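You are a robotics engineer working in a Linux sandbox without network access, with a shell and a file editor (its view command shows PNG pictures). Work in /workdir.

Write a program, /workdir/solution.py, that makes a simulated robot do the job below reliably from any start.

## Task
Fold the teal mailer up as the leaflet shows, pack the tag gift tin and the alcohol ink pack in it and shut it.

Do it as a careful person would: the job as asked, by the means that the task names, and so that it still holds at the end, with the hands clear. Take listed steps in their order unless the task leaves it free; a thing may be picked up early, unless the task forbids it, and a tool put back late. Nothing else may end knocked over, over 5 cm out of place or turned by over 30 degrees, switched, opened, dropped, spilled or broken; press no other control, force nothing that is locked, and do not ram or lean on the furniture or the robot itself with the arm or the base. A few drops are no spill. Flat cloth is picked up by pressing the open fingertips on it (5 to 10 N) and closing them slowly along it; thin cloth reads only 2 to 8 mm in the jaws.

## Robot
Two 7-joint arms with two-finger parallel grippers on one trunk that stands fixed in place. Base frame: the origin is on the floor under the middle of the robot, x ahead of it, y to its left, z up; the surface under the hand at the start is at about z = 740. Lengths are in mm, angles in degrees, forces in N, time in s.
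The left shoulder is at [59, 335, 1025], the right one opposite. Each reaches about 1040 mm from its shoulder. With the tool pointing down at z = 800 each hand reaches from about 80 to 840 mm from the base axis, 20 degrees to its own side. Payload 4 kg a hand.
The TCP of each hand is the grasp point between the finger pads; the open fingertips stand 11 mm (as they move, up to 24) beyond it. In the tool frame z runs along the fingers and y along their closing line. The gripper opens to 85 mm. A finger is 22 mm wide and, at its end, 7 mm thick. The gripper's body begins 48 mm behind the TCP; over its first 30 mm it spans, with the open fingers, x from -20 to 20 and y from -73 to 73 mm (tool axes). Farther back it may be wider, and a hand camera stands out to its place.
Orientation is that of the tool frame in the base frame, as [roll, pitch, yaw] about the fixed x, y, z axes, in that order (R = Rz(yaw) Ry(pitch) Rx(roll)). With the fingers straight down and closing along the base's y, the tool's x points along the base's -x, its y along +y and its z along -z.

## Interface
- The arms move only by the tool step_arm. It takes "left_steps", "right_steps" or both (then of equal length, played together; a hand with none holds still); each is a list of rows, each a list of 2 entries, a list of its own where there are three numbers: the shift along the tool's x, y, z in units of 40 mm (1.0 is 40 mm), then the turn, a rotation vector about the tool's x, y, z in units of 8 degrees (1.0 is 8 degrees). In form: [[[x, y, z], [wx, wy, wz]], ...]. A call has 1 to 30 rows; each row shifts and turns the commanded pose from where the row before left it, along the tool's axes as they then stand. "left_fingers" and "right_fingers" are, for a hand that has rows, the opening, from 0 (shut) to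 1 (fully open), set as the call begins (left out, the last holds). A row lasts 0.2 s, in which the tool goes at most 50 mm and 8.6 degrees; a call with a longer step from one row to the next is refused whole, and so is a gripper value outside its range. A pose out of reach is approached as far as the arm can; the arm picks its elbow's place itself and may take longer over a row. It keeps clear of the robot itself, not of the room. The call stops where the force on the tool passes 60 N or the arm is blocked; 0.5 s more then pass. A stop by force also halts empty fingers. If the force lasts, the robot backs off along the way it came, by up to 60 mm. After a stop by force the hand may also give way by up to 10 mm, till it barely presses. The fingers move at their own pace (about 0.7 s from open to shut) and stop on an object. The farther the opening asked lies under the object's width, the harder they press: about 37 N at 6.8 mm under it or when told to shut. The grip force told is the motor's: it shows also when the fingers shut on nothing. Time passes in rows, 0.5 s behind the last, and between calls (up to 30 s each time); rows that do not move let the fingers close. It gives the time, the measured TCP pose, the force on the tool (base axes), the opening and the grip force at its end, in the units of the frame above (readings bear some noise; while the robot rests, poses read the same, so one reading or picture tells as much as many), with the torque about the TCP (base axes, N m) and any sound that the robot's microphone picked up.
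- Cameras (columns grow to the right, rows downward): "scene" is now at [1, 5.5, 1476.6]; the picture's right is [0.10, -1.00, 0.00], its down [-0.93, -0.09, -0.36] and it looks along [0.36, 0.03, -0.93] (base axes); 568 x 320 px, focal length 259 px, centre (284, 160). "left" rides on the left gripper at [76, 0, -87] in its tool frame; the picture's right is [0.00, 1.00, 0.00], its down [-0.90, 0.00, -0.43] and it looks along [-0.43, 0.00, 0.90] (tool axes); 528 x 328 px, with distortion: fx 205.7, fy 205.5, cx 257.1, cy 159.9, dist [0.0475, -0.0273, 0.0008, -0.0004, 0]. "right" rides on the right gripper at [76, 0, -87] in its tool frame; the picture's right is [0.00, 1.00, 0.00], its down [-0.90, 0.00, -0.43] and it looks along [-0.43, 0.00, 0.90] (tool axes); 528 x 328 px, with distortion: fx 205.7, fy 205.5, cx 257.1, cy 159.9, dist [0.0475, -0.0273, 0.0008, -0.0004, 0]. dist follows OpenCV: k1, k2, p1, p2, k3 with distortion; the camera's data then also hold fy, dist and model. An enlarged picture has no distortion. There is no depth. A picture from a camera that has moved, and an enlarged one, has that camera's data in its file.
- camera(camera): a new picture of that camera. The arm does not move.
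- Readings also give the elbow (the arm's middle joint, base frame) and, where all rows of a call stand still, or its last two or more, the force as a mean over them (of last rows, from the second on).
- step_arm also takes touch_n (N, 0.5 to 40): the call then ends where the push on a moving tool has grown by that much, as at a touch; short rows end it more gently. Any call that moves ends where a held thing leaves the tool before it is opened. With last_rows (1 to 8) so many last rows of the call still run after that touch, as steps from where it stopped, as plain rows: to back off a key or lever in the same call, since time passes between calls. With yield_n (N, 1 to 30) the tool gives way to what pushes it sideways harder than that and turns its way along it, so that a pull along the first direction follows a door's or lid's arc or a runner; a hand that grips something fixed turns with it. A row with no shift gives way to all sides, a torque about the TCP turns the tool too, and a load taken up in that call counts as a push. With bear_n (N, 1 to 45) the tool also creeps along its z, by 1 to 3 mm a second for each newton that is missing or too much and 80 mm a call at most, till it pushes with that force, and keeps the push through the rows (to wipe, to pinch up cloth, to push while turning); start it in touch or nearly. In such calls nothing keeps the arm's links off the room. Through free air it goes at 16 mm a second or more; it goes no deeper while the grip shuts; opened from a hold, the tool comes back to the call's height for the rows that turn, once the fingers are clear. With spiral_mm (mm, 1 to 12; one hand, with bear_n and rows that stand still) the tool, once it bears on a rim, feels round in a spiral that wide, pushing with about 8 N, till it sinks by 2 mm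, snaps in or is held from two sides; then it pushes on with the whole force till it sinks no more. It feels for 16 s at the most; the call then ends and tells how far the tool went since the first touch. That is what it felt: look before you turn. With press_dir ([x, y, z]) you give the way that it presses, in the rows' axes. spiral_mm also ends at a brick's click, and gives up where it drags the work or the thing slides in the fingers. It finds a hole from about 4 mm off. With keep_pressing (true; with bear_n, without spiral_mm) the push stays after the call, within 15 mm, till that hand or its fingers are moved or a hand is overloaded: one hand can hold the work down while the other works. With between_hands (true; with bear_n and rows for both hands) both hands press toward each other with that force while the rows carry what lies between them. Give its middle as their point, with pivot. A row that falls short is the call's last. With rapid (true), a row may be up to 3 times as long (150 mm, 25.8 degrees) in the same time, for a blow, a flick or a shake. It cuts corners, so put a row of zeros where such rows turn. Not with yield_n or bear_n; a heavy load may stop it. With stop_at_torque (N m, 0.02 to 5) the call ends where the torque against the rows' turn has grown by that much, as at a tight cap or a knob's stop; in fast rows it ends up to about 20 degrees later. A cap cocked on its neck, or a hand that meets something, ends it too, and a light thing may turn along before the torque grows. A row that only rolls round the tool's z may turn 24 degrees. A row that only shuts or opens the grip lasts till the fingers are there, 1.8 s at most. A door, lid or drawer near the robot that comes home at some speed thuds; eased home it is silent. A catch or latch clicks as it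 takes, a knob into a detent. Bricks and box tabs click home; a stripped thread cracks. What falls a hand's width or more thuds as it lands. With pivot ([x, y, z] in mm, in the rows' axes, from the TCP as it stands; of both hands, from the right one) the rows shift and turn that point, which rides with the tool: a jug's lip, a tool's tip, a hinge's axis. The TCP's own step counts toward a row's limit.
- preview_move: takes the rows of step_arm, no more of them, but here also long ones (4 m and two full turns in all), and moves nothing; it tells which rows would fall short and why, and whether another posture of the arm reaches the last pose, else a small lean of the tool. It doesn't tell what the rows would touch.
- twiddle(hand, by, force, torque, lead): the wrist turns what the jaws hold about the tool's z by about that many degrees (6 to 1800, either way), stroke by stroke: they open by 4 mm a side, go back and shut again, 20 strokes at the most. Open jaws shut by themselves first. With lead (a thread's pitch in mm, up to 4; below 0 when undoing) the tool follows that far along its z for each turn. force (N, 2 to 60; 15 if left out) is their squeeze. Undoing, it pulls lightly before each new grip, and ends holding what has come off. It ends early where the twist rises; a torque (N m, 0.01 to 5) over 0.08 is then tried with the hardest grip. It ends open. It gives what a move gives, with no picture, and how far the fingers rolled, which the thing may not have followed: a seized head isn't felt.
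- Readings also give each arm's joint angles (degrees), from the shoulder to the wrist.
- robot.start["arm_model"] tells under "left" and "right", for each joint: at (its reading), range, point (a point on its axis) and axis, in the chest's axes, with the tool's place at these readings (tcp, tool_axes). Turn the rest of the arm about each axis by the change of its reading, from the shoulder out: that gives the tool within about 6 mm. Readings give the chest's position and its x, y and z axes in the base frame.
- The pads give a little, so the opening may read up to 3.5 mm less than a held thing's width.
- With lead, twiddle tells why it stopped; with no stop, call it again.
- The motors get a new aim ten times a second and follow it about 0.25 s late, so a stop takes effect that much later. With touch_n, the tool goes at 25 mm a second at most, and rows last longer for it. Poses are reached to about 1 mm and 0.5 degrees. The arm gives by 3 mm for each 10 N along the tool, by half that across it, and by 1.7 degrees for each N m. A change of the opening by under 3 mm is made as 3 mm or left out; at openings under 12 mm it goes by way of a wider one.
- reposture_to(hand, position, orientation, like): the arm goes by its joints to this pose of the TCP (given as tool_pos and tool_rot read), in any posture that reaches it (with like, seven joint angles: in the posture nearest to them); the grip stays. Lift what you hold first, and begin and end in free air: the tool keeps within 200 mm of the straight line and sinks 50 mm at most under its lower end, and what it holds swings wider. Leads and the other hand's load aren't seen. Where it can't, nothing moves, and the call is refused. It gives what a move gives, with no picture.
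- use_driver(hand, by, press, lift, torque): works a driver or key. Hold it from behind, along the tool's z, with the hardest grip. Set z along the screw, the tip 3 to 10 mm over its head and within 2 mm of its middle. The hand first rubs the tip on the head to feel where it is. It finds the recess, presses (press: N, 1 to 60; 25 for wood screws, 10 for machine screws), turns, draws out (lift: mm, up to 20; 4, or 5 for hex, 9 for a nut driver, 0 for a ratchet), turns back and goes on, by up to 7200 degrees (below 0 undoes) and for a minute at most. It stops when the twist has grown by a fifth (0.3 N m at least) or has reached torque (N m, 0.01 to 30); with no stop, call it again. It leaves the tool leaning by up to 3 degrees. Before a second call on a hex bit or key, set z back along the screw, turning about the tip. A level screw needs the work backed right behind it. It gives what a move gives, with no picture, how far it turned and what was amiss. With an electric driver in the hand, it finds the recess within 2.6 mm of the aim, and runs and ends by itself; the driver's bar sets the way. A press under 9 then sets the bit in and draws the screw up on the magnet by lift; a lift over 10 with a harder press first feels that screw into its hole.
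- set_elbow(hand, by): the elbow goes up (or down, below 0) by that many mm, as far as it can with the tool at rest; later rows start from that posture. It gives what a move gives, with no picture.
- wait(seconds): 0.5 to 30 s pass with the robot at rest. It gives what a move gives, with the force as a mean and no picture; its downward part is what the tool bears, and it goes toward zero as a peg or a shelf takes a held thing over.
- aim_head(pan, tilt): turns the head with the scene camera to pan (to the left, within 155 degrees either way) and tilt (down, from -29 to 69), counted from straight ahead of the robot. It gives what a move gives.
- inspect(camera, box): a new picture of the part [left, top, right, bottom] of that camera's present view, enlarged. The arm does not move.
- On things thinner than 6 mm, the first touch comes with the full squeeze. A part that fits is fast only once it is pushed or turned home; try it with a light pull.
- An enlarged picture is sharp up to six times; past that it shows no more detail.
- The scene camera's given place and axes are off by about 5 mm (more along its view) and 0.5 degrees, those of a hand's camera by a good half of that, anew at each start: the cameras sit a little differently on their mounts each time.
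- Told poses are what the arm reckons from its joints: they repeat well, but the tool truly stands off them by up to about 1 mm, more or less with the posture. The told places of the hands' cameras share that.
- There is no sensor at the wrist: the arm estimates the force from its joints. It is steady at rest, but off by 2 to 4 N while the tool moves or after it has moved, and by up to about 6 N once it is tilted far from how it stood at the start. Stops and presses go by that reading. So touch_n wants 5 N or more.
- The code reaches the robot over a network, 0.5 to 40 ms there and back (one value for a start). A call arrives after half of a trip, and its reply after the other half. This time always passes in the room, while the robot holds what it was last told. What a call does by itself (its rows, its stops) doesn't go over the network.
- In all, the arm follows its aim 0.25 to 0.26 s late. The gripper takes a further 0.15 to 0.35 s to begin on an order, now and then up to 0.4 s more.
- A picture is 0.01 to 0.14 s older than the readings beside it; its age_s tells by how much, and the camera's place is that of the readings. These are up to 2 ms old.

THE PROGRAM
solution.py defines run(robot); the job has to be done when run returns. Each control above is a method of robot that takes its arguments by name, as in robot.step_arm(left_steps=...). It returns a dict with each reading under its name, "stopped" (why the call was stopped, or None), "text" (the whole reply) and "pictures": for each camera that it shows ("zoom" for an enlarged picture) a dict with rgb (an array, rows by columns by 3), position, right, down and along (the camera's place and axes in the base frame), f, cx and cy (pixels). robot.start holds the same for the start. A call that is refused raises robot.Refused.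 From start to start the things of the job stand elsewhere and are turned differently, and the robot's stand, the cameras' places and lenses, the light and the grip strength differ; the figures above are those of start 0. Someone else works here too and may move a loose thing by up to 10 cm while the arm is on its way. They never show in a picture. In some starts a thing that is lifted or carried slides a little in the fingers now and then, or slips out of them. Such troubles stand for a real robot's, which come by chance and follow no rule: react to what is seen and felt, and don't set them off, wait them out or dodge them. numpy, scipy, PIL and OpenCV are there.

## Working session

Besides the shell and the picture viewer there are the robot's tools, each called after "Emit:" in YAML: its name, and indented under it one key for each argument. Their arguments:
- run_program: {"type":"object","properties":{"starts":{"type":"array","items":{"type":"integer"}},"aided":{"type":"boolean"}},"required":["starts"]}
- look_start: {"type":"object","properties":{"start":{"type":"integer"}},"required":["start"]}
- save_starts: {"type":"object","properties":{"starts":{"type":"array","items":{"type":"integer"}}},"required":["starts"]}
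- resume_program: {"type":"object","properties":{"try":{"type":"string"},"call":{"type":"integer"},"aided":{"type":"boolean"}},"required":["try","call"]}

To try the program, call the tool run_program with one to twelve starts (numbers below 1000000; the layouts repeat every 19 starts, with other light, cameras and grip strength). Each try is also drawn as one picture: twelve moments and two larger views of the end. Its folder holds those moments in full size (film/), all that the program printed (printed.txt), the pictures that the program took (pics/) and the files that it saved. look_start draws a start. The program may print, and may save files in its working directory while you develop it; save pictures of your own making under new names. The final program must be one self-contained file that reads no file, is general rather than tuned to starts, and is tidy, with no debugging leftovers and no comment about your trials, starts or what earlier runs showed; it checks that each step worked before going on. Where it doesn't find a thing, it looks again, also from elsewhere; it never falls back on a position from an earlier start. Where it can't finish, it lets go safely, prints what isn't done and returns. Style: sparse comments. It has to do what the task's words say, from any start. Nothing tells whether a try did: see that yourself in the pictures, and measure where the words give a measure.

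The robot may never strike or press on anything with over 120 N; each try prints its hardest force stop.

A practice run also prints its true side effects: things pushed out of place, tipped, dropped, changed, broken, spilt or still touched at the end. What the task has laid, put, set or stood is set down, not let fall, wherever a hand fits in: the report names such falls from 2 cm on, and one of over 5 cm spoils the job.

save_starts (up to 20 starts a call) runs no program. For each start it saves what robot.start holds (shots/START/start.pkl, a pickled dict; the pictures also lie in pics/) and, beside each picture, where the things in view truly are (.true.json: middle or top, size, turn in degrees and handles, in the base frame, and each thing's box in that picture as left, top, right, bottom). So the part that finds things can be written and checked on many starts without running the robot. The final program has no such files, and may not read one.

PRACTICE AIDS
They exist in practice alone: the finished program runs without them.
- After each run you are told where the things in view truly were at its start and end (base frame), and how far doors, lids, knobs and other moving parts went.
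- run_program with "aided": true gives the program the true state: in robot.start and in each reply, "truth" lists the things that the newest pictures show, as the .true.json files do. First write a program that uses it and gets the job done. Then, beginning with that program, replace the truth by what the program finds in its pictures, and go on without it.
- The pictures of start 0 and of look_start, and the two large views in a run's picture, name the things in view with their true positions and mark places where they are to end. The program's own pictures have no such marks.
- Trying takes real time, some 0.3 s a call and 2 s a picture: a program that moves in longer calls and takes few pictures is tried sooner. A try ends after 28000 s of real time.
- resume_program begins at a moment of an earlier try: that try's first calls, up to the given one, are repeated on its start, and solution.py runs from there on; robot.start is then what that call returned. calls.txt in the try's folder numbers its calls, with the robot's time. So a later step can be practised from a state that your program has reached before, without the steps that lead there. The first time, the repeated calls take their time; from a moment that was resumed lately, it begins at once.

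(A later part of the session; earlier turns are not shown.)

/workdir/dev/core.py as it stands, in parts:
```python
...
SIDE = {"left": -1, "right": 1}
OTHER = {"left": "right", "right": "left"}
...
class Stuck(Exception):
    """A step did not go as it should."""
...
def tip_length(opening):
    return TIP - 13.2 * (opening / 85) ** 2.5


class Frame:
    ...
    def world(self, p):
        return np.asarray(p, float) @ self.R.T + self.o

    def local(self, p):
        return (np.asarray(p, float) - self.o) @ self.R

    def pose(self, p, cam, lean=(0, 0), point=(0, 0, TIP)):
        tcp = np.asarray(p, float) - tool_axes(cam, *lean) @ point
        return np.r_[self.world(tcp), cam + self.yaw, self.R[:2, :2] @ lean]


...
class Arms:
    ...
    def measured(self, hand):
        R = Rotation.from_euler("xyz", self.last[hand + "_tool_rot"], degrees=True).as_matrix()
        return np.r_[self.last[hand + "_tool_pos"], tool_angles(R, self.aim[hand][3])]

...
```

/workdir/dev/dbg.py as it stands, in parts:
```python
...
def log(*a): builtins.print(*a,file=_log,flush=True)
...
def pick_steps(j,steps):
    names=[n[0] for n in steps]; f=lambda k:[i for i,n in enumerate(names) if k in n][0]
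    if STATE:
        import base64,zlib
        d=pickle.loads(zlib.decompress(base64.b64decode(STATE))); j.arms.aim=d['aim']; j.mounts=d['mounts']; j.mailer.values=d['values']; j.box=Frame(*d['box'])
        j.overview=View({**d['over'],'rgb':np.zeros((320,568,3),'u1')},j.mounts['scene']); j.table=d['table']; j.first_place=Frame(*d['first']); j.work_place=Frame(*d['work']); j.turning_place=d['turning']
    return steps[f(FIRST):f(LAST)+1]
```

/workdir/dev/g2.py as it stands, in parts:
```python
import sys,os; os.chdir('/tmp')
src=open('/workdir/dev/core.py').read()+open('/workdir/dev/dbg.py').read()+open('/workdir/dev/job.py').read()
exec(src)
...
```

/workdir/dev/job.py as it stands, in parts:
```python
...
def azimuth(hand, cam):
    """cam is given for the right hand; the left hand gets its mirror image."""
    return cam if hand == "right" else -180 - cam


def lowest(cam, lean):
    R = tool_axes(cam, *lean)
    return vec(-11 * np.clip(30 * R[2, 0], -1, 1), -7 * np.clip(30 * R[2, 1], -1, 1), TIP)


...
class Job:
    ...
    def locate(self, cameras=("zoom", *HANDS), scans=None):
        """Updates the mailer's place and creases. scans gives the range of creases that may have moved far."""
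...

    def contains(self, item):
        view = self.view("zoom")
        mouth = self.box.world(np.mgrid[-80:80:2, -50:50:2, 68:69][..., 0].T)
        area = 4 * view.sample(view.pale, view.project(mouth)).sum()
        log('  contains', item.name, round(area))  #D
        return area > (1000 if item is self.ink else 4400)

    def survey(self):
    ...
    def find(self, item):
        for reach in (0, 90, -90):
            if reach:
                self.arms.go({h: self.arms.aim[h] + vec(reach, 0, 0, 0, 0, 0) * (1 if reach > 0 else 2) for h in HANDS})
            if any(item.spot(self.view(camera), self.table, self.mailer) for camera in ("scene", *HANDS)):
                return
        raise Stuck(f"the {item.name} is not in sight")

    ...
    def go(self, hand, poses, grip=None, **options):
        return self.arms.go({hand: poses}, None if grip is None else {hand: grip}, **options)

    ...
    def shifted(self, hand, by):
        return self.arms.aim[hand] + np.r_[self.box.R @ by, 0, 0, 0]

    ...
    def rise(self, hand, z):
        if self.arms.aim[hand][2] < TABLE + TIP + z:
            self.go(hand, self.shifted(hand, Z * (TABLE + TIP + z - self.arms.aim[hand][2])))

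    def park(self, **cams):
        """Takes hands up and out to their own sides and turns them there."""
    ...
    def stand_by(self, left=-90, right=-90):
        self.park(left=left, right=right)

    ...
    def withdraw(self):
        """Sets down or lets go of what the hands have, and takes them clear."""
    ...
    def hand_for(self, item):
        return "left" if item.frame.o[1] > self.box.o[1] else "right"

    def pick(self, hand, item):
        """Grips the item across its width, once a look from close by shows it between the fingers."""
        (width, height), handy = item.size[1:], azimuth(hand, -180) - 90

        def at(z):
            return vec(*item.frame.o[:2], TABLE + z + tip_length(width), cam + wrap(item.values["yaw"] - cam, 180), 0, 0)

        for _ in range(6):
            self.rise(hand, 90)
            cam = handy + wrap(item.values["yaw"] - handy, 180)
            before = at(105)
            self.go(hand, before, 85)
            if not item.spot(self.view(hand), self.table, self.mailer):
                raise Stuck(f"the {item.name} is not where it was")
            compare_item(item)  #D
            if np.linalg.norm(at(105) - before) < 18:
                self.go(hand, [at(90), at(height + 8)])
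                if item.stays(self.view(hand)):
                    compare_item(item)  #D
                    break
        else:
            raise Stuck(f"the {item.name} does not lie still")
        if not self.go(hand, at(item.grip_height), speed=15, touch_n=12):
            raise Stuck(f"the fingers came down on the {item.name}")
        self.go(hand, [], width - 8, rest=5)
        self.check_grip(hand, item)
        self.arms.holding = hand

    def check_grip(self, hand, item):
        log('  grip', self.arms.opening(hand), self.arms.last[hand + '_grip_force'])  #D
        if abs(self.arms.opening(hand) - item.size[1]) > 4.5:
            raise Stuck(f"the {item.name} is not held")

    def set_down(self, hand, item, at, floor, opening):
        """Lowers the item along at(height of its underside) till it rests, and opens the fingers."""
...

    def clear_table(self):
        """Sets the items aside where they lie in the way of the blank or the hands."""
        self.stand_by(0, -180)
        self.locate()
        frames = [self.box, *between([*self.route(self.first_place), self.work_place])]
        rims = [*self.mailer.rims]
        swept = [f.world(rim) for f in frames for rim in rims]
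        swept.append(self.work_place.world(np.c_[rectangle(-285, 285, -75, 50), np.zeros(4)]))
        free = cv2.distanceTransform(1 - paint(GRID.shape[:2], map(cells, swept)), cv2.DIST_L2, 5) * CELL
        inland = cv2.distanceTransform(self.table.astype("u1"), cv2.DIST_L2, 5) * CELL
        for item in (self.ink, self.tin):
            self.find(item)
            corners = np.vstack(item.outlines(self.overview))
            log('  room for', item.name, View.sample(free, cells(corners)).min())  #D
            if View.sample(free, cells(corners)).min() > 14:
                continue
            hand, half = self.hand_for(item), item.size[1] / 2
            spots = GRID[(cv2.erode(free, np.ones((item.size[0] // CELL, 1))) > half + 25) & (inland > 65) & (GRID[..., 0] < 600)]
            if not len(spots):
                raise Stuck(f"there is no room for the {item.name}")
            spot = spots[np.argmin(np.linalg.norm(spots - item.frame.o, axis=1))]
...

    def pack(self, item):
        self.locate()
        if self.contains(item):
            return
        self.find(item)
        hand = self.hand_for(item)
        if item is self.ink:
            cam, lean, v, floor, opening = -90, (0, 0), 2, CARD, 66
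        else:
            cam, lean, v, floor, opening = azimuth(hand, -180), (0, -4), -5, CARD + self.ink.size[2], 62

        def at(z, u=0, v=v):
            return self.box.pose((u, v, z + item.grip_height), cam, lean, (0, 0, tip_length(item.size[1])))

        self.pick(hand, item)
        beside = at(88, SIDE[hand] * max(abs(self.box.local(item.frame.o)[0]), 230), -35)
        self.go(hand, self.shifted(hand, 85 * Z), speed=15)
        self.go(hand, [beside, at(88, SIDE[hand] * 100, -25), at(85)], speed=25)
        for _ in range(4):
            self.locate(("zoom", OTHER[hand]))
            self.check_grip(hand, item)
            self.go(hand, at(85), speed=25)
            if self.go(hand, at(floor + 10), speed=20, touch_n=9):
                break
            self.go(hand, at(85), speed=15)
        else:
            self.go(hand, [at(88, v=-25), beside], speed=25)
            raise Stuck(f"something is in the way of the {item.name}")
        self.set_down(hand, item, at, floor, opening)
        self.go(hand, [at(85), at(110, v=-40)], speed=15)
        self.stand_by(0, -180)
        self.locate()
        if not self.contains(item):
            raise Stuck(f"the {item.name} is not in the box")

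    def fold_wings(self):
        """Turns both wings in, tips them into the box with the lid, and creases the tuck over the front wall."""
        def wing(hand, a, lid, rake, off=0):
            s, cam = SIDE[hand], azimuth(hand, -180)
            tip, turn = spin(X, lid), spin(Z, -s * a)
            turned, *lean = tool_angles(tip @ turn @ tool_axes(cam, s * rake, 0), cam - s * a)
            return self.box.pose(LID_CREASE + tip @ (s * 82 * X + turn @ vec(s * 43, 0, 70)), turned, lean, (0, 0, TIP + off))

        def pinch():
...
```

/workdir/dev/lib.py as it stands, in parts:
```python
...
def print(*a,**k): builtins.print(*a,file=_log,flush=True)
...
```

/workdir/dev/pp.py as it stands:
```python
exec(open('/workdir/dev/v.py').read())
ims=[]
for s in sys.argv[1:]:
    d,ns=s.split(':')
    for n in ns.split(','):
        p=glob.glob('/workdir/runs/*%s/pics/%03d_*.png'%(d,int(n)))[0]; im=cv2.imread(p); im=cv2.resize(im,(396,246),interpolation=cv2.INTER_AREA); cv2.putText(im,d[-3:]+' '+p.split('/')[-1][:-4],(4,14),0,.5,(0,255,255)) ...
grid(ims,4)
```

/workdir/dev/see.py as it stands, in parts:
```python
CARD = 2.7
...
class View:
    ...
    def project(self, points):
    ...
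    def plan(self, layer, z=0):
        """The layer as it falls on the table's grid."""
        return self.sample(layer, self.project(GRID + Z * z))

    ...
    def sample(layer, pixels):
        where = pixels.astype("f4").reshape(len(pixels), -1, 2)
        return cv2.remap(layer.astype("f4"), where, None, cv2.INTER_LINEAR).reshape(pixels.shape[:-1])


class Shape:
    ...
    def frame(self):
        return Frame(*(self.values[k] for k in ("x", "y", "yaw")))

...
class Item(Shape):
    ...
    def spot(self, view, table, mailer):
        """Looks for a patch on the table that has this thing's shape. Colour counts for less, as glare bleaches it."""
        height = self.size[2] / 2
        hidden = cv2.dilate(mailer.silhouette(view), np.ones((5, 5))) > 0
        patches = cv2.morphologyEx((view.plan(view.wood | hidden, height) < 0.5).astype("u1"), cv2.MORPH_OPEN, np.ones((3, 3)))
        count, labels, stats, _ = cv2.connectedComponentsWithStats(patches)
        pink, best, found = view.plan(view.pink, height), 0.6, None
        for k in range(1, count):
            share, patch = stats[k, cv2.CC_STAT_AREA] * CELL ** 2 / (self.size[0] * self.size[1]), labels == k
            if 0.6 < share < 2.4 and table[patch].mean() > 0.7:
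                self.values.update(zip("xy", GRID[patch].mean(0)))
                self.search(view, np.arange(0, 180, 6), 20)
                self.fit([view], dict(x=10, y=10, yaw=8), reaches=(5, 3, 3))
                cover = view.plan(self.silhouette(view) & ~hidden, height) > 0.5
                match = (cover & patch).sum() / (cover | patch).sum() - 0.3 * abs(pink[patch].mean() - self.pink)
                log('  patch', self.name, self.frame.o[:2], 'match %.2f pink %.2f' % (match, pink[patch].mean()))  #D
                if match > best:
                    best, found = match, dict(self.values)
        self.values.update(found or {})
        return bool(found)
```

Emit:
resume_program:
  try: "085_start107"
  call: 367
  aided: true

```text
start 107: the program ran to its end; ended at 739 s after 108 calls; force stops 0; side effects: order tin was dropped, not set down; order inks was dropped, not set down; tag gift tin was let fall 5 cm into its place; alcohol ink pack was let fall 9 cm into its place; picture: runs/086_start107/film.png
truly, at the start (base frame, mm): teal mailer middle [391.0, 36.0, 741.0], turned -118.0 degrees; tag gift tin middle [443.0, 396.0, 748.0], turned 112.0 degrees; teal mailer inside top [395.0, 34.0, 743.0], turned -118.0 degrees; alcohol ink pack middle [393.0, -314.0, 754.0], turned 53.0 degrees; teal mailer left inner wall middle [488.0, 215.0, 741.0], turned to 0.0 degrees (shut 90.0, open 0.0); teal mailer left wall top middle [470.0, 182.0, 741.0], turned to 0.0 degrees (shut 90.0, open 0.0); teal mailer left outer wall middle [452.0, 149.0, 741.0], turned to -0.0 degrees (shut 90.0, open 0.0); teal mailer right back ear middle [416.0, -108.0, 741.0], turned to 0.0 degrees (shut 90.0, open 0.0); teal mailer right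 lid wing middle [499.0, -144.0, 741.0], turned to 0.0 degrees (shut 90.0, open 0.0); teal mailer left front ear middle [367.0, 180.0, 741.0], turned to -0.0 degrees (shut 90.0, open 0.0); teal mailer left back ear middle [525.0, 95.0, 741.0], turned to 0.0 degrees (shut 90.0, open 0.0); teal mailer right outer wall middle [331.0, -76.0, 741.0], turned to -0.0 degrees (shut 90.0, open 0.0); teal mailer right wall top middle [313.0, -110.0, 741.0], turned to 0.0 degrees (shut 90.0, open 0.0); teal mailer back wall middle [472.0, -7.0, 741.0], turned to -0.0 degrees (shut 90.0, open 0.0); teal mailer right inner wall middle [295.0, -142.0, 741.0], turned to 0.0 degrees (shut 90.0, open 0.0); teal mailer lid middle [550.0, -49.0, 741.0], turned to -0.0 degrees (shut 90.0, open 0.0)
truly, at the end (base frame, mm): teal mailer middle [464.0, 1.0, 741.0], turned -83.0 degrees; tag gift tin middle [426.0, 202.0, 774.0], turned 95.0 degrees; teal mailer inside top [468.0, 2.0, 743.0], turned -83.0 degrees; alcohol ink pack middle [447.0, -135.0, 754.0], turned 1.0 degrees; teal mailer left lid wing middle [512.0, 115.0, 865.0], turned to -0.0 degrees (shut 90.0, open 0.0); teal mailer right lid wing middle [538.0, -98.0, 865.0], turned to -1.5 degrees (shut 90.0, open 0.0); teal mailer left inner wall middle [450.0, 121.0, 802.0], turned to 84.1 degrees (shut 90.0, open 0.0); teal mailer right wall top middle [475.0, -88.0, 811.0], turned to 88.2 degrees (shut 90.0, open 0.0); teal mailer tuck flap middle [529.0, 9.0, 951.0], turned to 0.2 degrees (shut 90.0, open 0.0); teal mailer left outer wall middle [450.0, 122.0, 762.0], turned to 35.5 degrees (shut 90.0, open 0.0); teal mailer right front ear middle [443.0, -92.0, 775.0], turned to 89.5 degrees (shut 90.0, open 0.0);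 teal mailer right outer wall middle [475.0, -92.0, 776.0], turned to 89.6 degrees (shut 90.0, open 0.0); teal mailer left back ear middle [486.0, 97.0, 775.0], turned to 82.9 degrees (shut 90.0, open 0.0); teal mailer left front ear middle [421.0, 89.0, 775.0], turned to 85.4 degrees (shut 90.0, open 0.0); teal mailer right inner wall middle [475.0, -85.0, 777.0], turned to 91.2 degrees (shut 90.0, open 0.0); teal mailer right back ear middle [507.0, -84.0, 775.0], turned to 89.5 degrees (shut 90.0, open 0.0)
truly, parts that move: teal mailer left inner wall turns from 90 (shut) to 0 (open) degrees: 0 at the start, 0 to 154.3 on the way, 84.1 at the end; teal mailer left wall top turns from 90 (shut) to 0 (open) degrees: 0 at the start, -0.6 to 69.3 on the way, 35.1 at the end; teal mailer left outer wall turns from 90 (shut) to 0 (open) degrees: -0 at the start, -2 to 90.5 on the way, 35.5 at the end; teal mailer right back ear turns from 90 (shut) to 0 (open) degrees: 0 at the start, -39.8 to 144.4 on the way, 89.5 at the end; teal mailer right lid wing turns from 90 (shut) to 0 (open) degrees: 0 at the start, -1.5 to 5.4 on the way, -1.5 at the end; teal mailer left front ear turns from 90 (shut) to 0 (open) degrees: -0 at the start, -35.3 to 148.3 on the way, 85.4 at the end; teal mailer left back ear turns from 90 (shut) to 0 (open) degrees: 0 at the start, -39.8 to 143.9 on the way, 82.9 at the end; teal mailer right outer wall turns from 90 (shut) to 0 (open) degrees: -0 at the start, -1.7 to 90.5 on the way, 89.6 at the end
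```

```bash
cd /workdir && dev/lg - "DROP|WHERE|STUCK|RESULT|TEXT"; sed -i 's/085_start107/085_start123/' dev/xd; dev/mk 085_start123 "packing the alc"; dev/xd "[('tin',150),('ink',125),('tin',125),('ink',105),('ink',None),('tin',None)]"
```

```text
#### 086_start107
DROP tag gift tin 165
 WHERE tag gift tin (array([-195.6, -20.6, 35.]), np.float64(-0.20711212633631249), 29)
 TEXT t=621.9 heard: thud
DROP alcohol ink pack 135
 WHERE alcohol ink pack (array([135.5, -19.2, 14.]), np.float64(87.8702806706302), 0)
STUCK tin 140 the tag gift tin is not where it was
STUCK ink 115 the alcohol ink pack does not lie still
STUCK tin 115 the tag gift tin is not where it was
STUCK ink 100 the alcohol ink pack does not lie still
STUCK tin 100 the tag gift tin is not where it was
085_start123 t 556.4 call [['343', '556.4', 's', 'step_arm']]
```

```bash
cd /workdir && python3 - <<'E'
import sys; sys.path.insert(0,'dev'); from ed import ed
ed('job','''    def contains(self, item):
        view = self.view("zoom")
        mouth = self.box.world(np.mgrid[-80:80:2, -50:50:2, 68:69][..., 0].T)
        area = 4 * view.sample(view.pale, view.project(mouth)).sum()
        log('  contains', item.name, round(area))  #D
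        return area > (1000 if item is self.ink else 4400)
''','''    def place_inside(self, item):
        """How far from the box's middle its pale contents lie. None if they are too little to include the item."""
        view, mouth = self.view("zoom"), np.mgrid[-80:80:2, -50:50:2, 68:69][..., 0].T
        areas = 4 * view.sample(view.pale, view.project(self.box.world(mouth)))
        log('  contains', item.name, round(areas.sum()), (areas * mouth[..., 0]).sum() / (areas.sum() + 1))  #D
        if areas.sum() > (1000 if item is self.ink else 4400):
            return 1.04 * np.average(mouth[..., 0], weights=areas)
''','''    def clear_table(self):
''','''    def rake(self, hand, place, by):
        """Presses the fingertips on what lies there and draws it sideways, which also lays down a thing that leans
        or stands on edge. Returns the height at which they end."""
        lean = (18 * np.sign(by), 0)

        def at(z, shift=0):
            return self.box.pose((place[0] + shift, place[1], z), -90, lean, lowest(-90, lean))

        self.stand_by()
        self.go(hand, [at(150), at(95)])
        self.go(hand, at(6), speed=5, touch_n=6)
        log('  rake touch', self.box.local(self.arms.aim[hand][:3]), place, by)  #D
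        self.go(hand, self.shifted(hand, by * X), speed=4, rest=3, bear_n=7)
        self.arms.aim[hand] = self.arms.measured(hand)
        height = self.arms.aim[hand][2] - at(0)[2]
        log('  rake end', self.box.local(self.arms.aim[hand][:3]), height)  #D
        self.rise(hand, 130)
        self.stand_by()
        return height

    def clear_table(self):
''','''        self.locate()
        if self.contains(item):
            return
        self.find(item)
        hand = self.hand_for(item)
        if item is self.ink:
            cam, lean, v, floor, opening = -90, (0, 0), 2, CARD, 66
        else:
            cam, lean, v, floor, opening = azimuth(hand, -180), (0, -4), -5, CARD + self.ink.size[2], 62
''','''        floor = CARD if item is self.ink else CARD + self.ink.size[2]
        self.locate()
        if (u := self.place_inside(item)) is not None:
            if self.rake("left" if u > 0 else "right", (u, 0), -np.copysign(max(abs(u), 20), u)) > floor + item.size[2] + 8:
                raise Stuck(f"the {item.name} does not lie flat in the box")
            return
        self.find(item)
        hand, place = self.hand_for(item), self.box.local(item.frame.o)
        if abs(place[0]) < 190:
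            self.rake(hand, place, SIDE[hand] * 240 - place[0])
            self.find(item)
        cam, lean, v, opening = (-90, (0, 0), 2, 66) if item is self.ink else (azimuth(hand, -180), (0, -4), -5, 62)
''','''        beside = at(88, SIDE[hand] * max(abs(self.box.local(item.frame.o)[0]), 230), -35)
        self.go(hand, self.shifted(hand, 85 * Z), speed=15)
        self.go(hand, [beside, at(88, SIDE[hand] * 100, -25), at(85)], speed=25)
''','''        way_in = [at(z, SIDE[hand] * u, v) for z, u, v in ((35, 250, -35), (88, 215, -35), (88, 100, -25))]
        self.go(hand, self.shifted(hand, 35 * Z), speed=15)
        self.go(hand, [*way_in, at(85)])
''','''            self.go(hand, [at(88, v=-25), beside], speed=25)
''','''            self.go(hand, way_in[::-1])
''','''        if not self.contains(item):
''','''        if self.place_inside(item) is None:
''')
E
dev/xd "[('tin',140),('ink',125),('ink',None),('tin',None)]"
```

```text
(no output)
```

Emit:
resume_program:
  try: "085_start123"
  call: 343
  aided: true

```text
start 123: the program ran to its end; ended at 678 s after 157 calls; force stops 0; side effects: order inks was dropped, not set down; alcohol ink pack was let fall 7 cm into its place; picture: runs/087_start123/film.png
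truly, at the start (base frame, mm): teal mailer middle [510.0, 47.0, 741.0], turned -51.0 degrees; tag gift tin middle [492.0, 387.0, 748.0], turned 127.0 degrees; teal mailer inside top [513.0, 50.0, 743.0], turned -51.0 degrees; alcohol ink pack middle [495.0, -405.0, 754.0], turned -34.0 degrees; teal mailer left lid wing middle [581.0, 245.0, 741.0], turned to 0.0 degrees (shut 90.0, open 0.0); teal mailer left back ear middle [506.0, 193.0, 741.0], turned to 0.0 degrees (shut 90.0, open 0.0); teal mailer right front ear middle [514.0, -98.0, 741.0], turned to -0.0 degrees (shut 90.0, open 0.0); teal mailer left inner wall middle [381.0, 204.0, 741.0], turned to 0.0 degrees (shut 90.0, open 0.0); teal mailer left wall top middle [405.0, 176.0, 741.0], turned to 0.0 degrees (shut 90.0, open 0.0); teal mailer left outer wall middle [429.0, 146.0, 741.0], turned to -0.0 degrees (shut 90.0, open 0.0); teal mailer right wall top middle [615.0, -81.0, 741.0], turned to 0.0 degrees (shut 90.0, open 0.0); teal mailer right inner wall middle [639.0, -109.0, 741.0], turned to 0.0 degrees (shut 90.0, open 0.0); teal mailer right outer wall middle [591.0, -51.0, 741.0], turned to -0.0 degrees (shut 90.0, open 0.0); teal mailer lid middle [649.0, 162.0, 741.0], turned to -0.0 degrees (shut 90.0, open 0.0); teal mailer front wall middle [440.0, -10.0, 741.0], turned to 0.0 degrees (shut 90.0, open 0.0); teal mailer back wall middle [580.0, 105.0, 741.0], turned to -0.0 degrees (shut 90.0, open 0.0)
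truly, at the end (base frame, mm): teal mailer middle [482.0, 106.0, 758.0], turned -83.0 degrees; tag gift tin middle [487.0, 157.0, 748.0], turned 92.0 degrees; teal mailer inside top [486.0, 107.0, 760.0], turned -83.0 degrees; alcohol ink pack middle [502.0, -55.0, 754.0], turned -180.0 degrees; teal mailer left lid wing middle [526.0, 220.0, 882.0], turned to 0.0 degrees (shut 90.0, open 0.0); teal mailer tuck flap middle [538.0, 113.0, 968.0], turned to 0.3 degrees (shut 90.0, open 0.0); teal mailer left wall top middle [471.0, 196.0, 828.0], turned to 87.2 degrees (shut 90.0, open 0.0); teal mailer lid middle [538.0, 113.0, 882.0], turned to 0.8 degrees (shut 90.0, open 0.0); teal mailer left outer wall middle [471.0, 199.0, 793.0], turned to 89.6 degrees (shut 90.0, open 0.0); teal mailer left inner wall middle [472.0, 192.0, 794.0], turned to 92.2 degrees (shut 90.0, open 0.0); teal mailer left back ear middle [503.0, 199.0, 792.0], turned to 89.5 degrees (shut 90.0, open 0.0); teal mailer front wall middle [425.0, 99.0, 793.0], turned to 89.3 degrees (shut 90.0, open 0.0); teal mailer back wall middle [538.0, 113.0, 793.0], turned to 89.5 degrees (shut 90.0, open 0.0); teal mailer right lid wing middle [552.0, 6.0, 882.0], turned to -1.4 degrees (shut 90.0, open 0.0); teal mailer right wall top middle [492.0, 16.0, 828.0], turned to 87.4 degrees (shut 90.0, open 0.0); teal mailer right inner wall middle [492.0, 20.0, 794.0], turned to 92.0 degrees (shut 90.0, open 0.0)
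truly, parts that move: teal mailer left lid wing turns from 90 (shut) to 0 (open) degrees: 0 at the start, 0 to 0 on the way, 0 at the end; teal mailer left back ear turns from 90 (shut) to 0 (open) degrees: 0 at the start, -42.7 to 144.5 on the way, 89.5 at the end; teal mailer right front ear turns from 90 (shut) to 0 (open) degrees: -0 at the start, -42.8 to 148.4 on the way, 89.5 at the end; teal mailer left inner wall turns from 90 (shut) to 0 (open) degrees: 0 at the start, 0 to 154.4 on the way, 92.2 at the end; teal mailer left wall top turns from 90 (shut) to 0 (open) degrees: 0 at the start, -0.6 to 88.5 on the way, 87.2 at the end; teal mailer left outer wall turns from 90 (shut) to 0 (open) degrees: -0 at the start, -3.1 to 90.5 on the way, 89.6 at the end; teal mailer right wall top turns from 90 (shut) to 0 (open) degrees: 0 at the start, -0.4 to 88.8 on the way, 87.4 at the end; teal mailer right inner wall turns from 90 (shut) to 0 (open) degrees: 0 at the start, 0 to 154.3 on the way, 92 at the end
```

```bash
cd /workdir && dev/lg - "DROP|WHERE|STUCK|RESULT|TEXT|rake|contains|patch"
```

```text
#### 087_start123
 patch tag gift tin [501.5 394.7] match 0.69 pink 0.86
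 patch tag gift tin [485.5 -394.3] match 0.49 pink 0.13
 patch tag gift tin [491.5 389.6] match 0.83 pink 0.35
DROP tag gift tin 140
 WHERE tag gift tin (array([-148.4, -17.1, 8.]), np.float64(0.9328524454537046), 0)
 patch alcohol ink pack [495.5 -400.5] match 0.87 pink 0.13
 patch alcohol ink pack [487.9 172.2] match 0.44 pink 0.85
 patch alcohol ink pack [497.3 -401.8] match 0.97 pink 0.14
DROP alcohol ink pack 125
 WHERE alcohol ink pack (array([183.7, -18.1, 14.]), np.float64(-89.04322840178179), 180)
 contains alcohol ink pack 0 0.0
 patch alcohol ink pack [500.6 -179.9] match 0.82 pink 0.00
 patch alcohol ink pack [487.9 172.4] match 0.44 pink 0.86
 rake touch [181.6 -13.4 31.2] [180.8 -13.4 0.] 59.24896098726845
 rake end [234.2 -11.2 23.9] -1.2786866549673732
 patch alcohol ink pack [487.7 172.6] match 0.44 pink 0.85
 patch alcohol ink pack [586.6 -191.] match 0.77 pink 0.00
 patch alcohol ink pack [584.8 -196.7] match 0.92 pink 0.00
STUCK the mailer is not seen where and how it should be
 TEXT t=644.8 stopped in row 2 (right hand): the force on the tool changed by as much as was asked; the commanded pose now lies on the row's line, as far along as the tool got
STUCK the mailer is not seen where and how it should be
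STUCK the mailer is not seen where and how it should be
STUCK the mailer is not seen where and how it should be
STUCK the mailer is not seen where and how it should be
RESULT ink the mailer is not seen where and how it should be
 WHERE alcohol ink pack (array([56. , -7.6, 14.]), np.float64(87.94346412756352), 0)
STUCK the mailer is not seen where and how it should be
STUCK the mailer is not seen where and how it should be
STUCK the mailer is not seen where and how it should be
STUCK the mailer is not seen where and how it should be
STUCK the mailer is not seen where and how it should be
RESULT tin the mailer is not seen where and how it should be
 WHERE tag gift tin (array([-156.4, -15. , 8.]), np.float64(-0.05653587243648417), 0)
```

View /workdir/runs/087_start123/film.png

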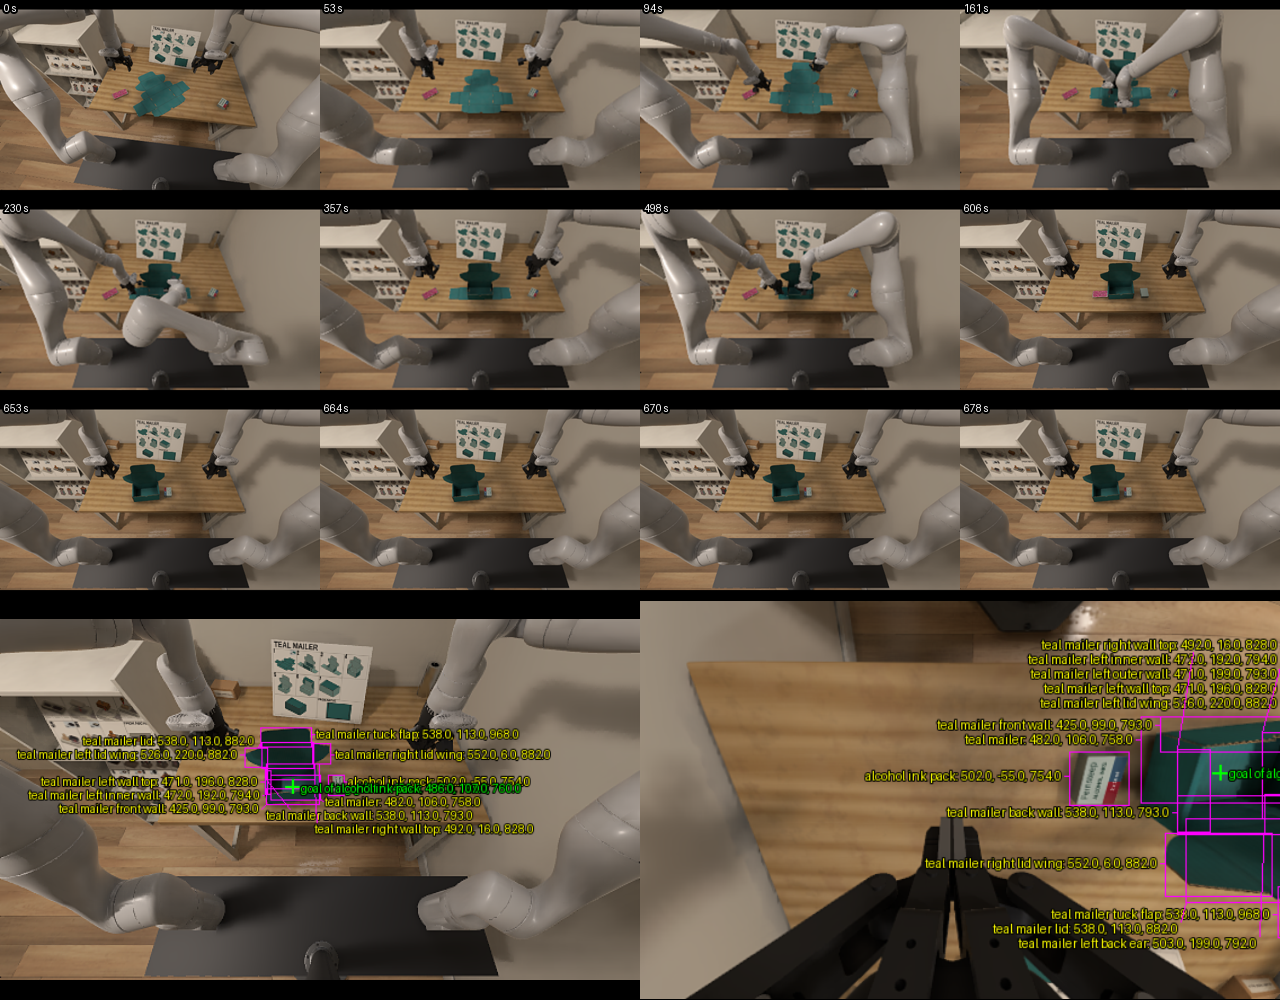

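```bash
cd /workdir && sed -n '/DROP alc/,/STUCK/p' runs/087_start123/log.txt | cut -c1-160 | sed 's/  */ /g' | grep -v patch; ls runs/087_start123/pics | grep png | tr '\n' ' ' | cut -c1-900
```

```text
DROP alcohol ink pack 125
 WHERE alcohol ink pack (array([183.7, -18.1, 14. ]), np.float64(-89.04322840178179), 180)
 V3 t=605 q0.94 (508 1 -87.9) err 1 2 0.1
 contains alcohol ink pack 0 0.0
 rake touch [181.6 -13.4 31.2] [180.8 -13.4 0. ] 59.24896098726845
 J right [-22 52 -39 105 22 31 158] el [ 361 -457 1290]
 set_elbow t=616.1 1.3 s [ 2.5 10.7 -7.3 -0.2 -0.4 -0.6]
 J right [-17 49 -31 106 9 29 170] el [ 358 -429 1305]
 rake end [234.2 -11.2 23.9] -1.2786866549673732
 ELBOW t=621.1 right [ 282.9 -480.1 1349. ]
 item alcohol ink pack [ 584.8 -196.7] 3 err [ 1.8 -2.7] -0
 stays 0.95 [-0. -0.2 0. ]
 item alcohol ink pack [ 584.8 -196.9] 3 err [ 1.8 -2.9] 0
 grip 54.5 14.6
 V4 t=643 q0.11 (495 -2 -84.0) err 12 -105 1.0 BW=85/90
 V5 t=643 q0.45 (486 100 -86.4) err 3 -3 -1.4 TF=5/-0
STUCK the mailer is not seen where and how it should be
389_zoom.png 390_left.png 391_right.png 392_scene.png 394_left.png 396_left.png 406_scene.png 407_zoom.png 408_zoom.png 409_left.png 410_right.png 411_scene.png 413_right.png 416_right.png 426_scene.png 427_zoom.png 428_zoom.png 429_left.png 430_right.png 431_zoom.png 432_scene.png 443_scene.png 445_right.png 447_right.png 453_zoom.png 454_left.png 455_scene.png 456_zoom.png 457_left.png 463_zoom.png 464_left.png 465_right.png 466_scene.png 467_zoom.png 468_left.png 469_right.png 472_zoom.png 473_left.png 474_right.png 475_scene.png 476_zoom.png 477_left.png 478_right.png 481_zoom.png 482_left.png 483_right.png 484_scene.png 485_zoom.png 486_left.png 487_right.png 490_zoom.png 491_left.png 492_right.png 493_scene.png 494_zoom.png 495_left.png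 496_right.png 499_scene.png 500_zoom.png 501_left.png 502_right.png 503_scene.png 504_zoom.png 505_left.png 506_right.png 509_zoom.png 510_left.png
```

```bash
cd /workdir && python3 dev/pp.py 087_start123:431,443,445,447,453,454,455,464
```

```text
(no output)
```

View /workdir/view/a.png

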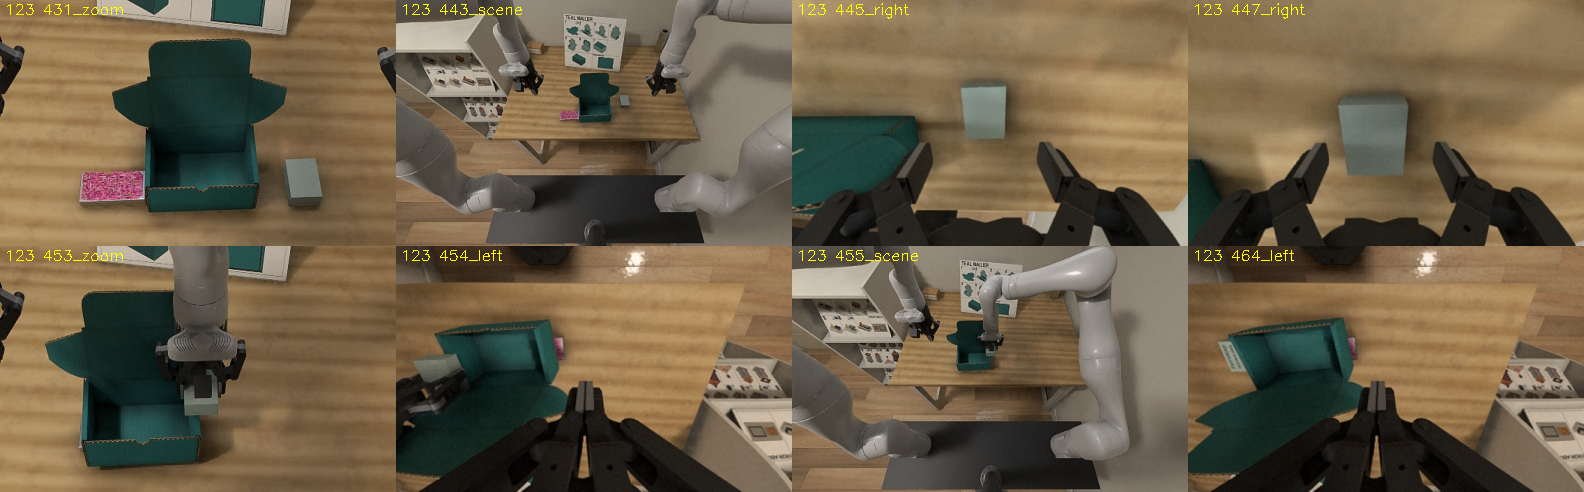

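```bash
cd /workdir && python3 - <<'E'
import sys; sys.path.insert(0,'dev'); from ed import ed
ed('job','''        lean = (18 * np.sign(by), 0)

        def at(z, shift=0):
            return self.box.pose((place[0] + shift, place[1], z), -90, lean, lowest(-90, lean))

        self.stand_by()
        self.go(hand, [at(150), at(95)])
''','''        cam, lean = azimuth(hand, -360), (15 * np.sign(by), 0)

        def at(z):
            return self.box.pose((*place[:2], z), cam, lean, lowest(cam, lean))

        self.park(**{hand: cam})
        self.go(hand, [at(190), at(95)])
''','''        self.rise(hand, 130)
        self.stand_by()
        return height
''','''        self.rise(hand, 190)
        self.stand_by()
        return height
''','''        for _ in range(6):
            self.rise(hand, 90)
''','''        for _ in range(6):
            self.rise(hand, 90)
            place = self.box.local(item.frame.o)
            if self.mailer.values["back"] > 45 and abs(place[0]) < 240:
                self.rake(hand, place, SIDE[hand] * 290 - place[0])
                self.find(item)
                continue
''','''        hand, place = self.hand_for(item), self.box.local(item.frame.o)
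        if abs(place[0]) < 190:
            self.rake(hand, place, SIDE[hand] * 240 - place[0])
            self.find(item)
''','''        hand = self.hand_for(item)
''','''(u, 0), -np.copysign''','''(u, -12), -np.copysign''',
'''        for _ in range(4):
            self.locate(("zoom", OTHER[hand]))
            self.check_grip(hand, item)
            self.go(hand, at(85), speed=25)
            if self.go(hand, at(floor + 10), speed=20, touch_n=9):
                break
            self.go(hand, at(85), speed=15)
        else:
            self.go(hand, way_in[::-1])
            raise Stuck(f"something is in the way of the {item.name}")
''','''        try:
            self.locate(("zoom", OTHER[hand]))
            self.check_grip(hand, item)
            self.go(hand, at(85), speed=25)
            if not self.go(hand, at(floor + 10), speed=20, touch_n=9):
                raise Stuck(f"something is in the way of the {item.name}")
        except Stuck:
            self.rise(hand, 85 + item.grip_height)
            self.go(hand, way_in[::-1])
            raise
''','''((35, 250, -35), (88, 215, -35), (88, 100, -25))''','''((35, 260, -35), (88, 215, -35), (88, 100, -25))''')
E
dev/xd "[('ink',112),('ink',None),('tin',110),('tin',None)]"
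```

```text
(no output)
```

Emit:
resume_program:
  try: "085_start123"
  call: 343
  aided: true

```text
start 123: the program ran to its end; ended at 713 s after 174 calls; force stops 0; side effects: tag gift tin was let fall 3 cm into its place; picture: runs/088_start123/film.png
truly, at the start (base frame, mm): teal mailer middle [510.0, 47.0, 741.0], turned -51.0 degrees; tag gift tin middle [492.0, 387.0, 748.0], turned 127.0 degrees; teal mailer inside top [513.0, 50.0, 743.0], turned -51.0 degrees; alcohol ink pack middle [495.0, -405.0, 754.0], turned -34.0 degrees; teal mailer left lid wing middle [581.0, 245.0, 741.0], turned to 0.0 degrees (shut 90.0, open 0.0); teal mailer left back ear middle [506.0, 193.0, 741.0], turned to 0.0 degrees (shut 90.0, open 0.0); teal mailer right front ear middle [514.0, -98.0, 741.0], turned to -0.0 degrees (shut 90.0, open 0.0); teal mailer left inner wall middle [381.0, 204.0, 741.0], turned to 0.0 degrees (shut 90.0, open 0.0); teal mailer left wall top middle [405.0, 176.0, 741.0], turned to 0.0 degrees (shut 90.0, open 0.0); teal mailer left outer wall middle [429.0, 146.0, 741.0], turned to -0.0 degrees (shut 90.0, open 0.0); teal mailer right wall top middle [615.0, -81.0, 741.0], turned to 0.0 degrees (shut 90.0, open 0.0); teal mailer right inner wall middle [639.0, -109.0, 741.0], turned to 0.0 degrees (shut 90.0, open 0.0); teal mailer right outer wall middle [591.0, -51.0, 741.0], turned to -0.0 degrees (shut 90.0, open 0.0); teal mailer lid middle [649.0, 162.0, 741.0], turned to -0.0 degrees (shut 90.0, open 0.0); teal mailer front wall middle [440.0, -10.0, 741.0], turned to 0.0 degrees (shut 90.0, open 0.0); teal mailer back wall middle [580.0, 105.0, 741.0], turned to -0.0 degrees (shut 90.0, open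 0.0)
truly, at the end (base frame, mm): teal mailer middle [507.0, 6.0, 741.0], turned -89.0 degrees; tag gift tin middle [486.0, 119.0, 794.0], turned 91.0 degrees; teal mailer inside top [511.0, 6.0, 743.0], turned -89.0 degrees; alcohol ink pack middle [509.0, 7.0, 757.0], turned 2.0 degrees; teal mailer left lid wing middle [564.0, 114.0, 865.0], turned to 0.0 degrees (shut 90.0, open 0.0); teal mailer right lid wing middle [568.0, -101.0, 865.0], turned to 1.0 degrees (shut 90.0, open 0.0); teal mailer left wall top middle [505.0, 96.0, 811.0], turned to 87.5 degrees (shut 90.0, open 0.0); teal mailer right wall top middle [509.0, -85.0, 811.0], turned to 87.5 degrees (shut 90.0, open 0.0); teal mailer left outer wall middle [505.0, 99.0, 776.0], turned to 89.6 degrees (shut 90.0, open 0.0); teal mailer tuck flap middle [568.0, 7.0, 951.0], turned to -0.6 degrees (shut 90.0, open 0.0); teal mailer left inner wall middle [505.0, 92.0, 777.0], turned to 91.9 degrees (shut 90.0, open 0.0); teal mailer right outer wall middle [509.0, -88.0, 776.0], turned to 89.6 degrees (shut 90.0, open 0.0); teal mailer right inner wall middle [509.0, -81.0, 777.0], turned to 91.9 degrees (shut 90.0, open 0.0); teal mailer lid middle [566.0, 7.0, 865.0], turned to -0.7 degrees (shut 90.0, open 0.0); teal mailer front wall middle [450.0, 4.0, 776.0], turned to 89.2 degrees (shut 90.0, open 0.0); teal mailer back wall middle [564.0, 7.0, 776.0], turned to 89.2 degrees (shut 90.0, open 0.0)
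truly, parts that move: teal mailer left lid wing turns from 90 (shut) to 0 (open) degrees: 0 at the start, 0 to 0 on the way, 0 at the end; teal mailer left back ear turns from 90 (shut) to 0 (open) degrees: 0 at the start, 0 to 89.5 on the way, 89.5 at the end; teal mailer right front ear turns from 90 (shut) to 0 (open) degrees: -0 at the start, -0 to 89.5 on the way, 89.5 at the end; teal mailer left inner wall turns from 90 (shut) to 0 (open) degrees: 0 at the start, 0 to 91.9 on the way, 91.9 at the end; teal mailer left wall top turns from 90 (shut) to 0 (open) degrees: 0 at the start, 0 to 87.6 on the way, 87.5 at the end; teal mailer left outer wall turns from 90 (shut) to 0 (open) degrees: -0 at the start, -0 to 89.6 on the way, 89.6 at the end; teal mailer right wall top turns from 90 (shut) to 0 (open) degrees: 0 at the start, 0 to 87.6 on the way, 87.5 at the end; teal mailer right inner wall turns from 90 (shut) to 0 (open) degrees: 0 at the start, 0 to 91.9 on the way, 91.9 at the end
```

```bash
cd /workdir && dev/lg - "DROP|WHERE|STUCK|RESULT|TEXT|rake|contains|elbow|ELBOW|patch"
```

```text
#### 088_start123
 patch alcohol ink pack [495.5 -400.4] match 0.86 pink 0.13
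 patch alcohol ink pack [498. 376.6] match 0.36 pink 0.84
 patch alcohol ink pack [496.9 -402.2] match 0.94 pink 0.14
 set_elbow t=559.0 2.0 s [1. 0.6 0.8 -0.2 -0.2 -0.1]
DROP alcohol ink pack 112
 WHERE alcohol ink pack (array([158.4, -28.7, 14.]), np.float64(87.95863668736752), 180)
 contains alcohol ink pack 0 0.0
 patch alcohol ink pack [484.9 -148.7] match 0.80 pink 0.00
 patch alcohol ink pack [486.7 398.9] match 0.36 pink 0.84
 TEXT t=597.6 stopped in row 16 (right hand): the force on the tool changed by as much as was asked; the commanded pose now lies on the row's line, as far along as the tool got
 rake touch [151.5 -23.6 53.9] [156.2 -24.9 0.] 133.7837825654975
 rake end [283.7 -22.2 53.8] 27.57758550767676
 patch alcohol ink pack [486.8 -275.2] match 0.85 pink 0.00
 patch alcohol ink pack [498.7 376.5] match 0.37 pink 0.84
 patch alcohol ink pack [485. -274.6] match 0.95 pink 0.00
 patch alcohol ink pack [571.3 -285.4] match 0.94 pink 0.00
 patch alcohol ink pack [572.2 -285.7] match 0.93 pink 0.00
 contains alcohol ink pack 3193 -1.7176237812640247
RESULT ink None
 WHERE alcohol ink pack (array([0.9, 1.5, 17.]), np.float64(-89.1022088496942), 180)
 patch tag gift tin [501.4 394.5] match 0.69 pink 0.85
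 patch tag gift tin [491.5 389.8] match 0.82 pink 0.30
DROP tag gift tin 110
 WHERE tag gift tin (array([-111.6, -19.4, 54.]), np.float64(-0.11042513004053944), 60)
 contains tag gift tin 3225 -1.9562540105333253
 patch tag gift tin [547.3 200.2] match 0.51 pink 0.00
STUCK the tag gift tin is not in sight
 contains tag gift tin 3234 -2.074272177575149
 patch tag gift tin [547.2 199.] match 0.51 pink 0.00
STUCK the tag gift tin is not in sight
 contains tag gift tin 3228 -2.0578467910405336
 patch tag gift tin [547.4 199.3] match 0.51 pink 0.00
STUCK the tag gift tin is not in sight
 contains tag gift tin 3239 -1.965428895578964
 patch tag gift tin [547. 198.8] match 0.52 pink 0.00
STUCK the tag gift tin is not in sight
 contains tag gift tin 3229 -2.139305913124866
 patch tag gift tin [547. 198.5] match 0.51 pink 0.00
STUCK the tag gift tin is not in sight
RESULT tin the tag gift tin is not in sight
 WHERE tag gift tin (array([-111.8, -18.8, 54.]), np.float64(-0.15843952070019895), 60)
```

```bash
cd /workdir && python3 - <<'E'
import re
p='dev/job.py'; s=open(p).read()
a=s.index('    def pack(self, item):'); b=s.index('    def fold_wings(self):')
print(s[a:b].count('#D'))
s=s[:a]+'''    def pack(self, item):
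        hand = self.hand_for(item)
        if item is self.ink:
            cam, lean, v, floor, opening = -90, (0, 0), 2, CARD, 66
        else:
            cam, lean, v, floor, opening = -180, (0, -4), -5, CARD + self.ink.size[2], 62

        def at(z, u=0, v=v):
            return self.box.pose((SIDE[hand] * u, v, z + item.grip_height), azimuth(hand, cam), lean, (0, 0, tip_length(item.size[1])))

        self.locate()
        u = self.place_inside(item)
        if u is None:
            self.fetch(hand, item, at, floor)
        else:
            # It has slipped into the box: lay it flat in the middle and take it again if the fingers get round it.
            if self.rake(hand, (u, -12), -np.copysign(max(abs(u), 10), u)) > floor + item.size[2] + 8:
                raise Stuck(f"the {item.name} does not lie flat in the box")
            self.go(hand, [at(170, v=-40), at(85)], opening + 12)
            if not self.go(hand, at(floor), speed=20, touch_n=9):
                return self.withdraw()
            self.grip(hand, item)
            self.go(hand, at(floor + 10), speed=5)
        self.set_down(hand, item, at, floor, opening)
        self.go(hand, [at(85), at(110, v=-40)], speed=15)
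        self.stand_by(0, -180)
        self.locate()
        if self.place_inside(item) is None:
            raise Stuck(f"the {item.name} is not in the box")

    def fetch(self, hand, item, at, floor):
        """Brings the item from the table to just above its place in the box."""
        try:
            self.find(item)
        except Stuck:
            # A thing that has slipped may lie on the rim or lean on it: brush it off.
            self.go(hand, [self.box.pose((SIDE[hand] * u, -22, z), -90) for u, z in ((45, 190), (45, 80), (190, 80))], speed=15)
            raise
        self.pick(hand, item)
        way_in = [at(35, 260, -35), at(88, 215, -35), at(88, 100, -25)]
        self.go(hand, self.shifted(hand, 35 * Z), speed=15)
        self.go(hand, [*way_in, at(85)])
        try:
            self.locate(("zoom", OTHER[hand]))
            self.check_grip(hand, item)
            self.go(hand, at(85), speed=25)
            if not self.go(hand, at(floor + 10), speed=20, touch_n=9):
                raise Stuck(f"something is in the way of the {item.name}")
        except Stuck:
            self.rise(hand, 85 + item.grip_height)
            self.go(hand, way_in[::-1])
            raise

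'''+s[b:]
open(p,'w').write(s)
import sys; sys.path.insert(0,'dev'); from ed import ed
ed('job','''        self.go(hand, [], width - 8, rest=5)
        self.check_grip(hand, item)
''','''        self.grip(hand, item)

    def grip(self, hand, item):
        self.go(hand, [], item.size[1] - 8, rest=5)
        self.check_grip(hand, item)
''')
ed('see','''pink, best, found = view.plan(view.pink, height), 0.6, None''','''pink, best, chosen = view.plan(view.pink, height), 0, dict(self.values)''',
'''                if match > best:
                    best, found = match, dict(self.values)
        self.values.update(found or {})
        return bool(found)
''','''                if match > max(best, 0.6):
                    best, chosen = match, dict(self.values)
        self.values.update(chosen)
        return best > 0
''')
ed('dbg',"j.turning_place=d['turning']","j.turning_place=d['turning']; j.ink.values['y']=-300.; j.tin.values['y']=300.")
E
dev/xd "[('ink',70),('ink',None),('tin',110),('tin',None)]"
```

```text
0
```

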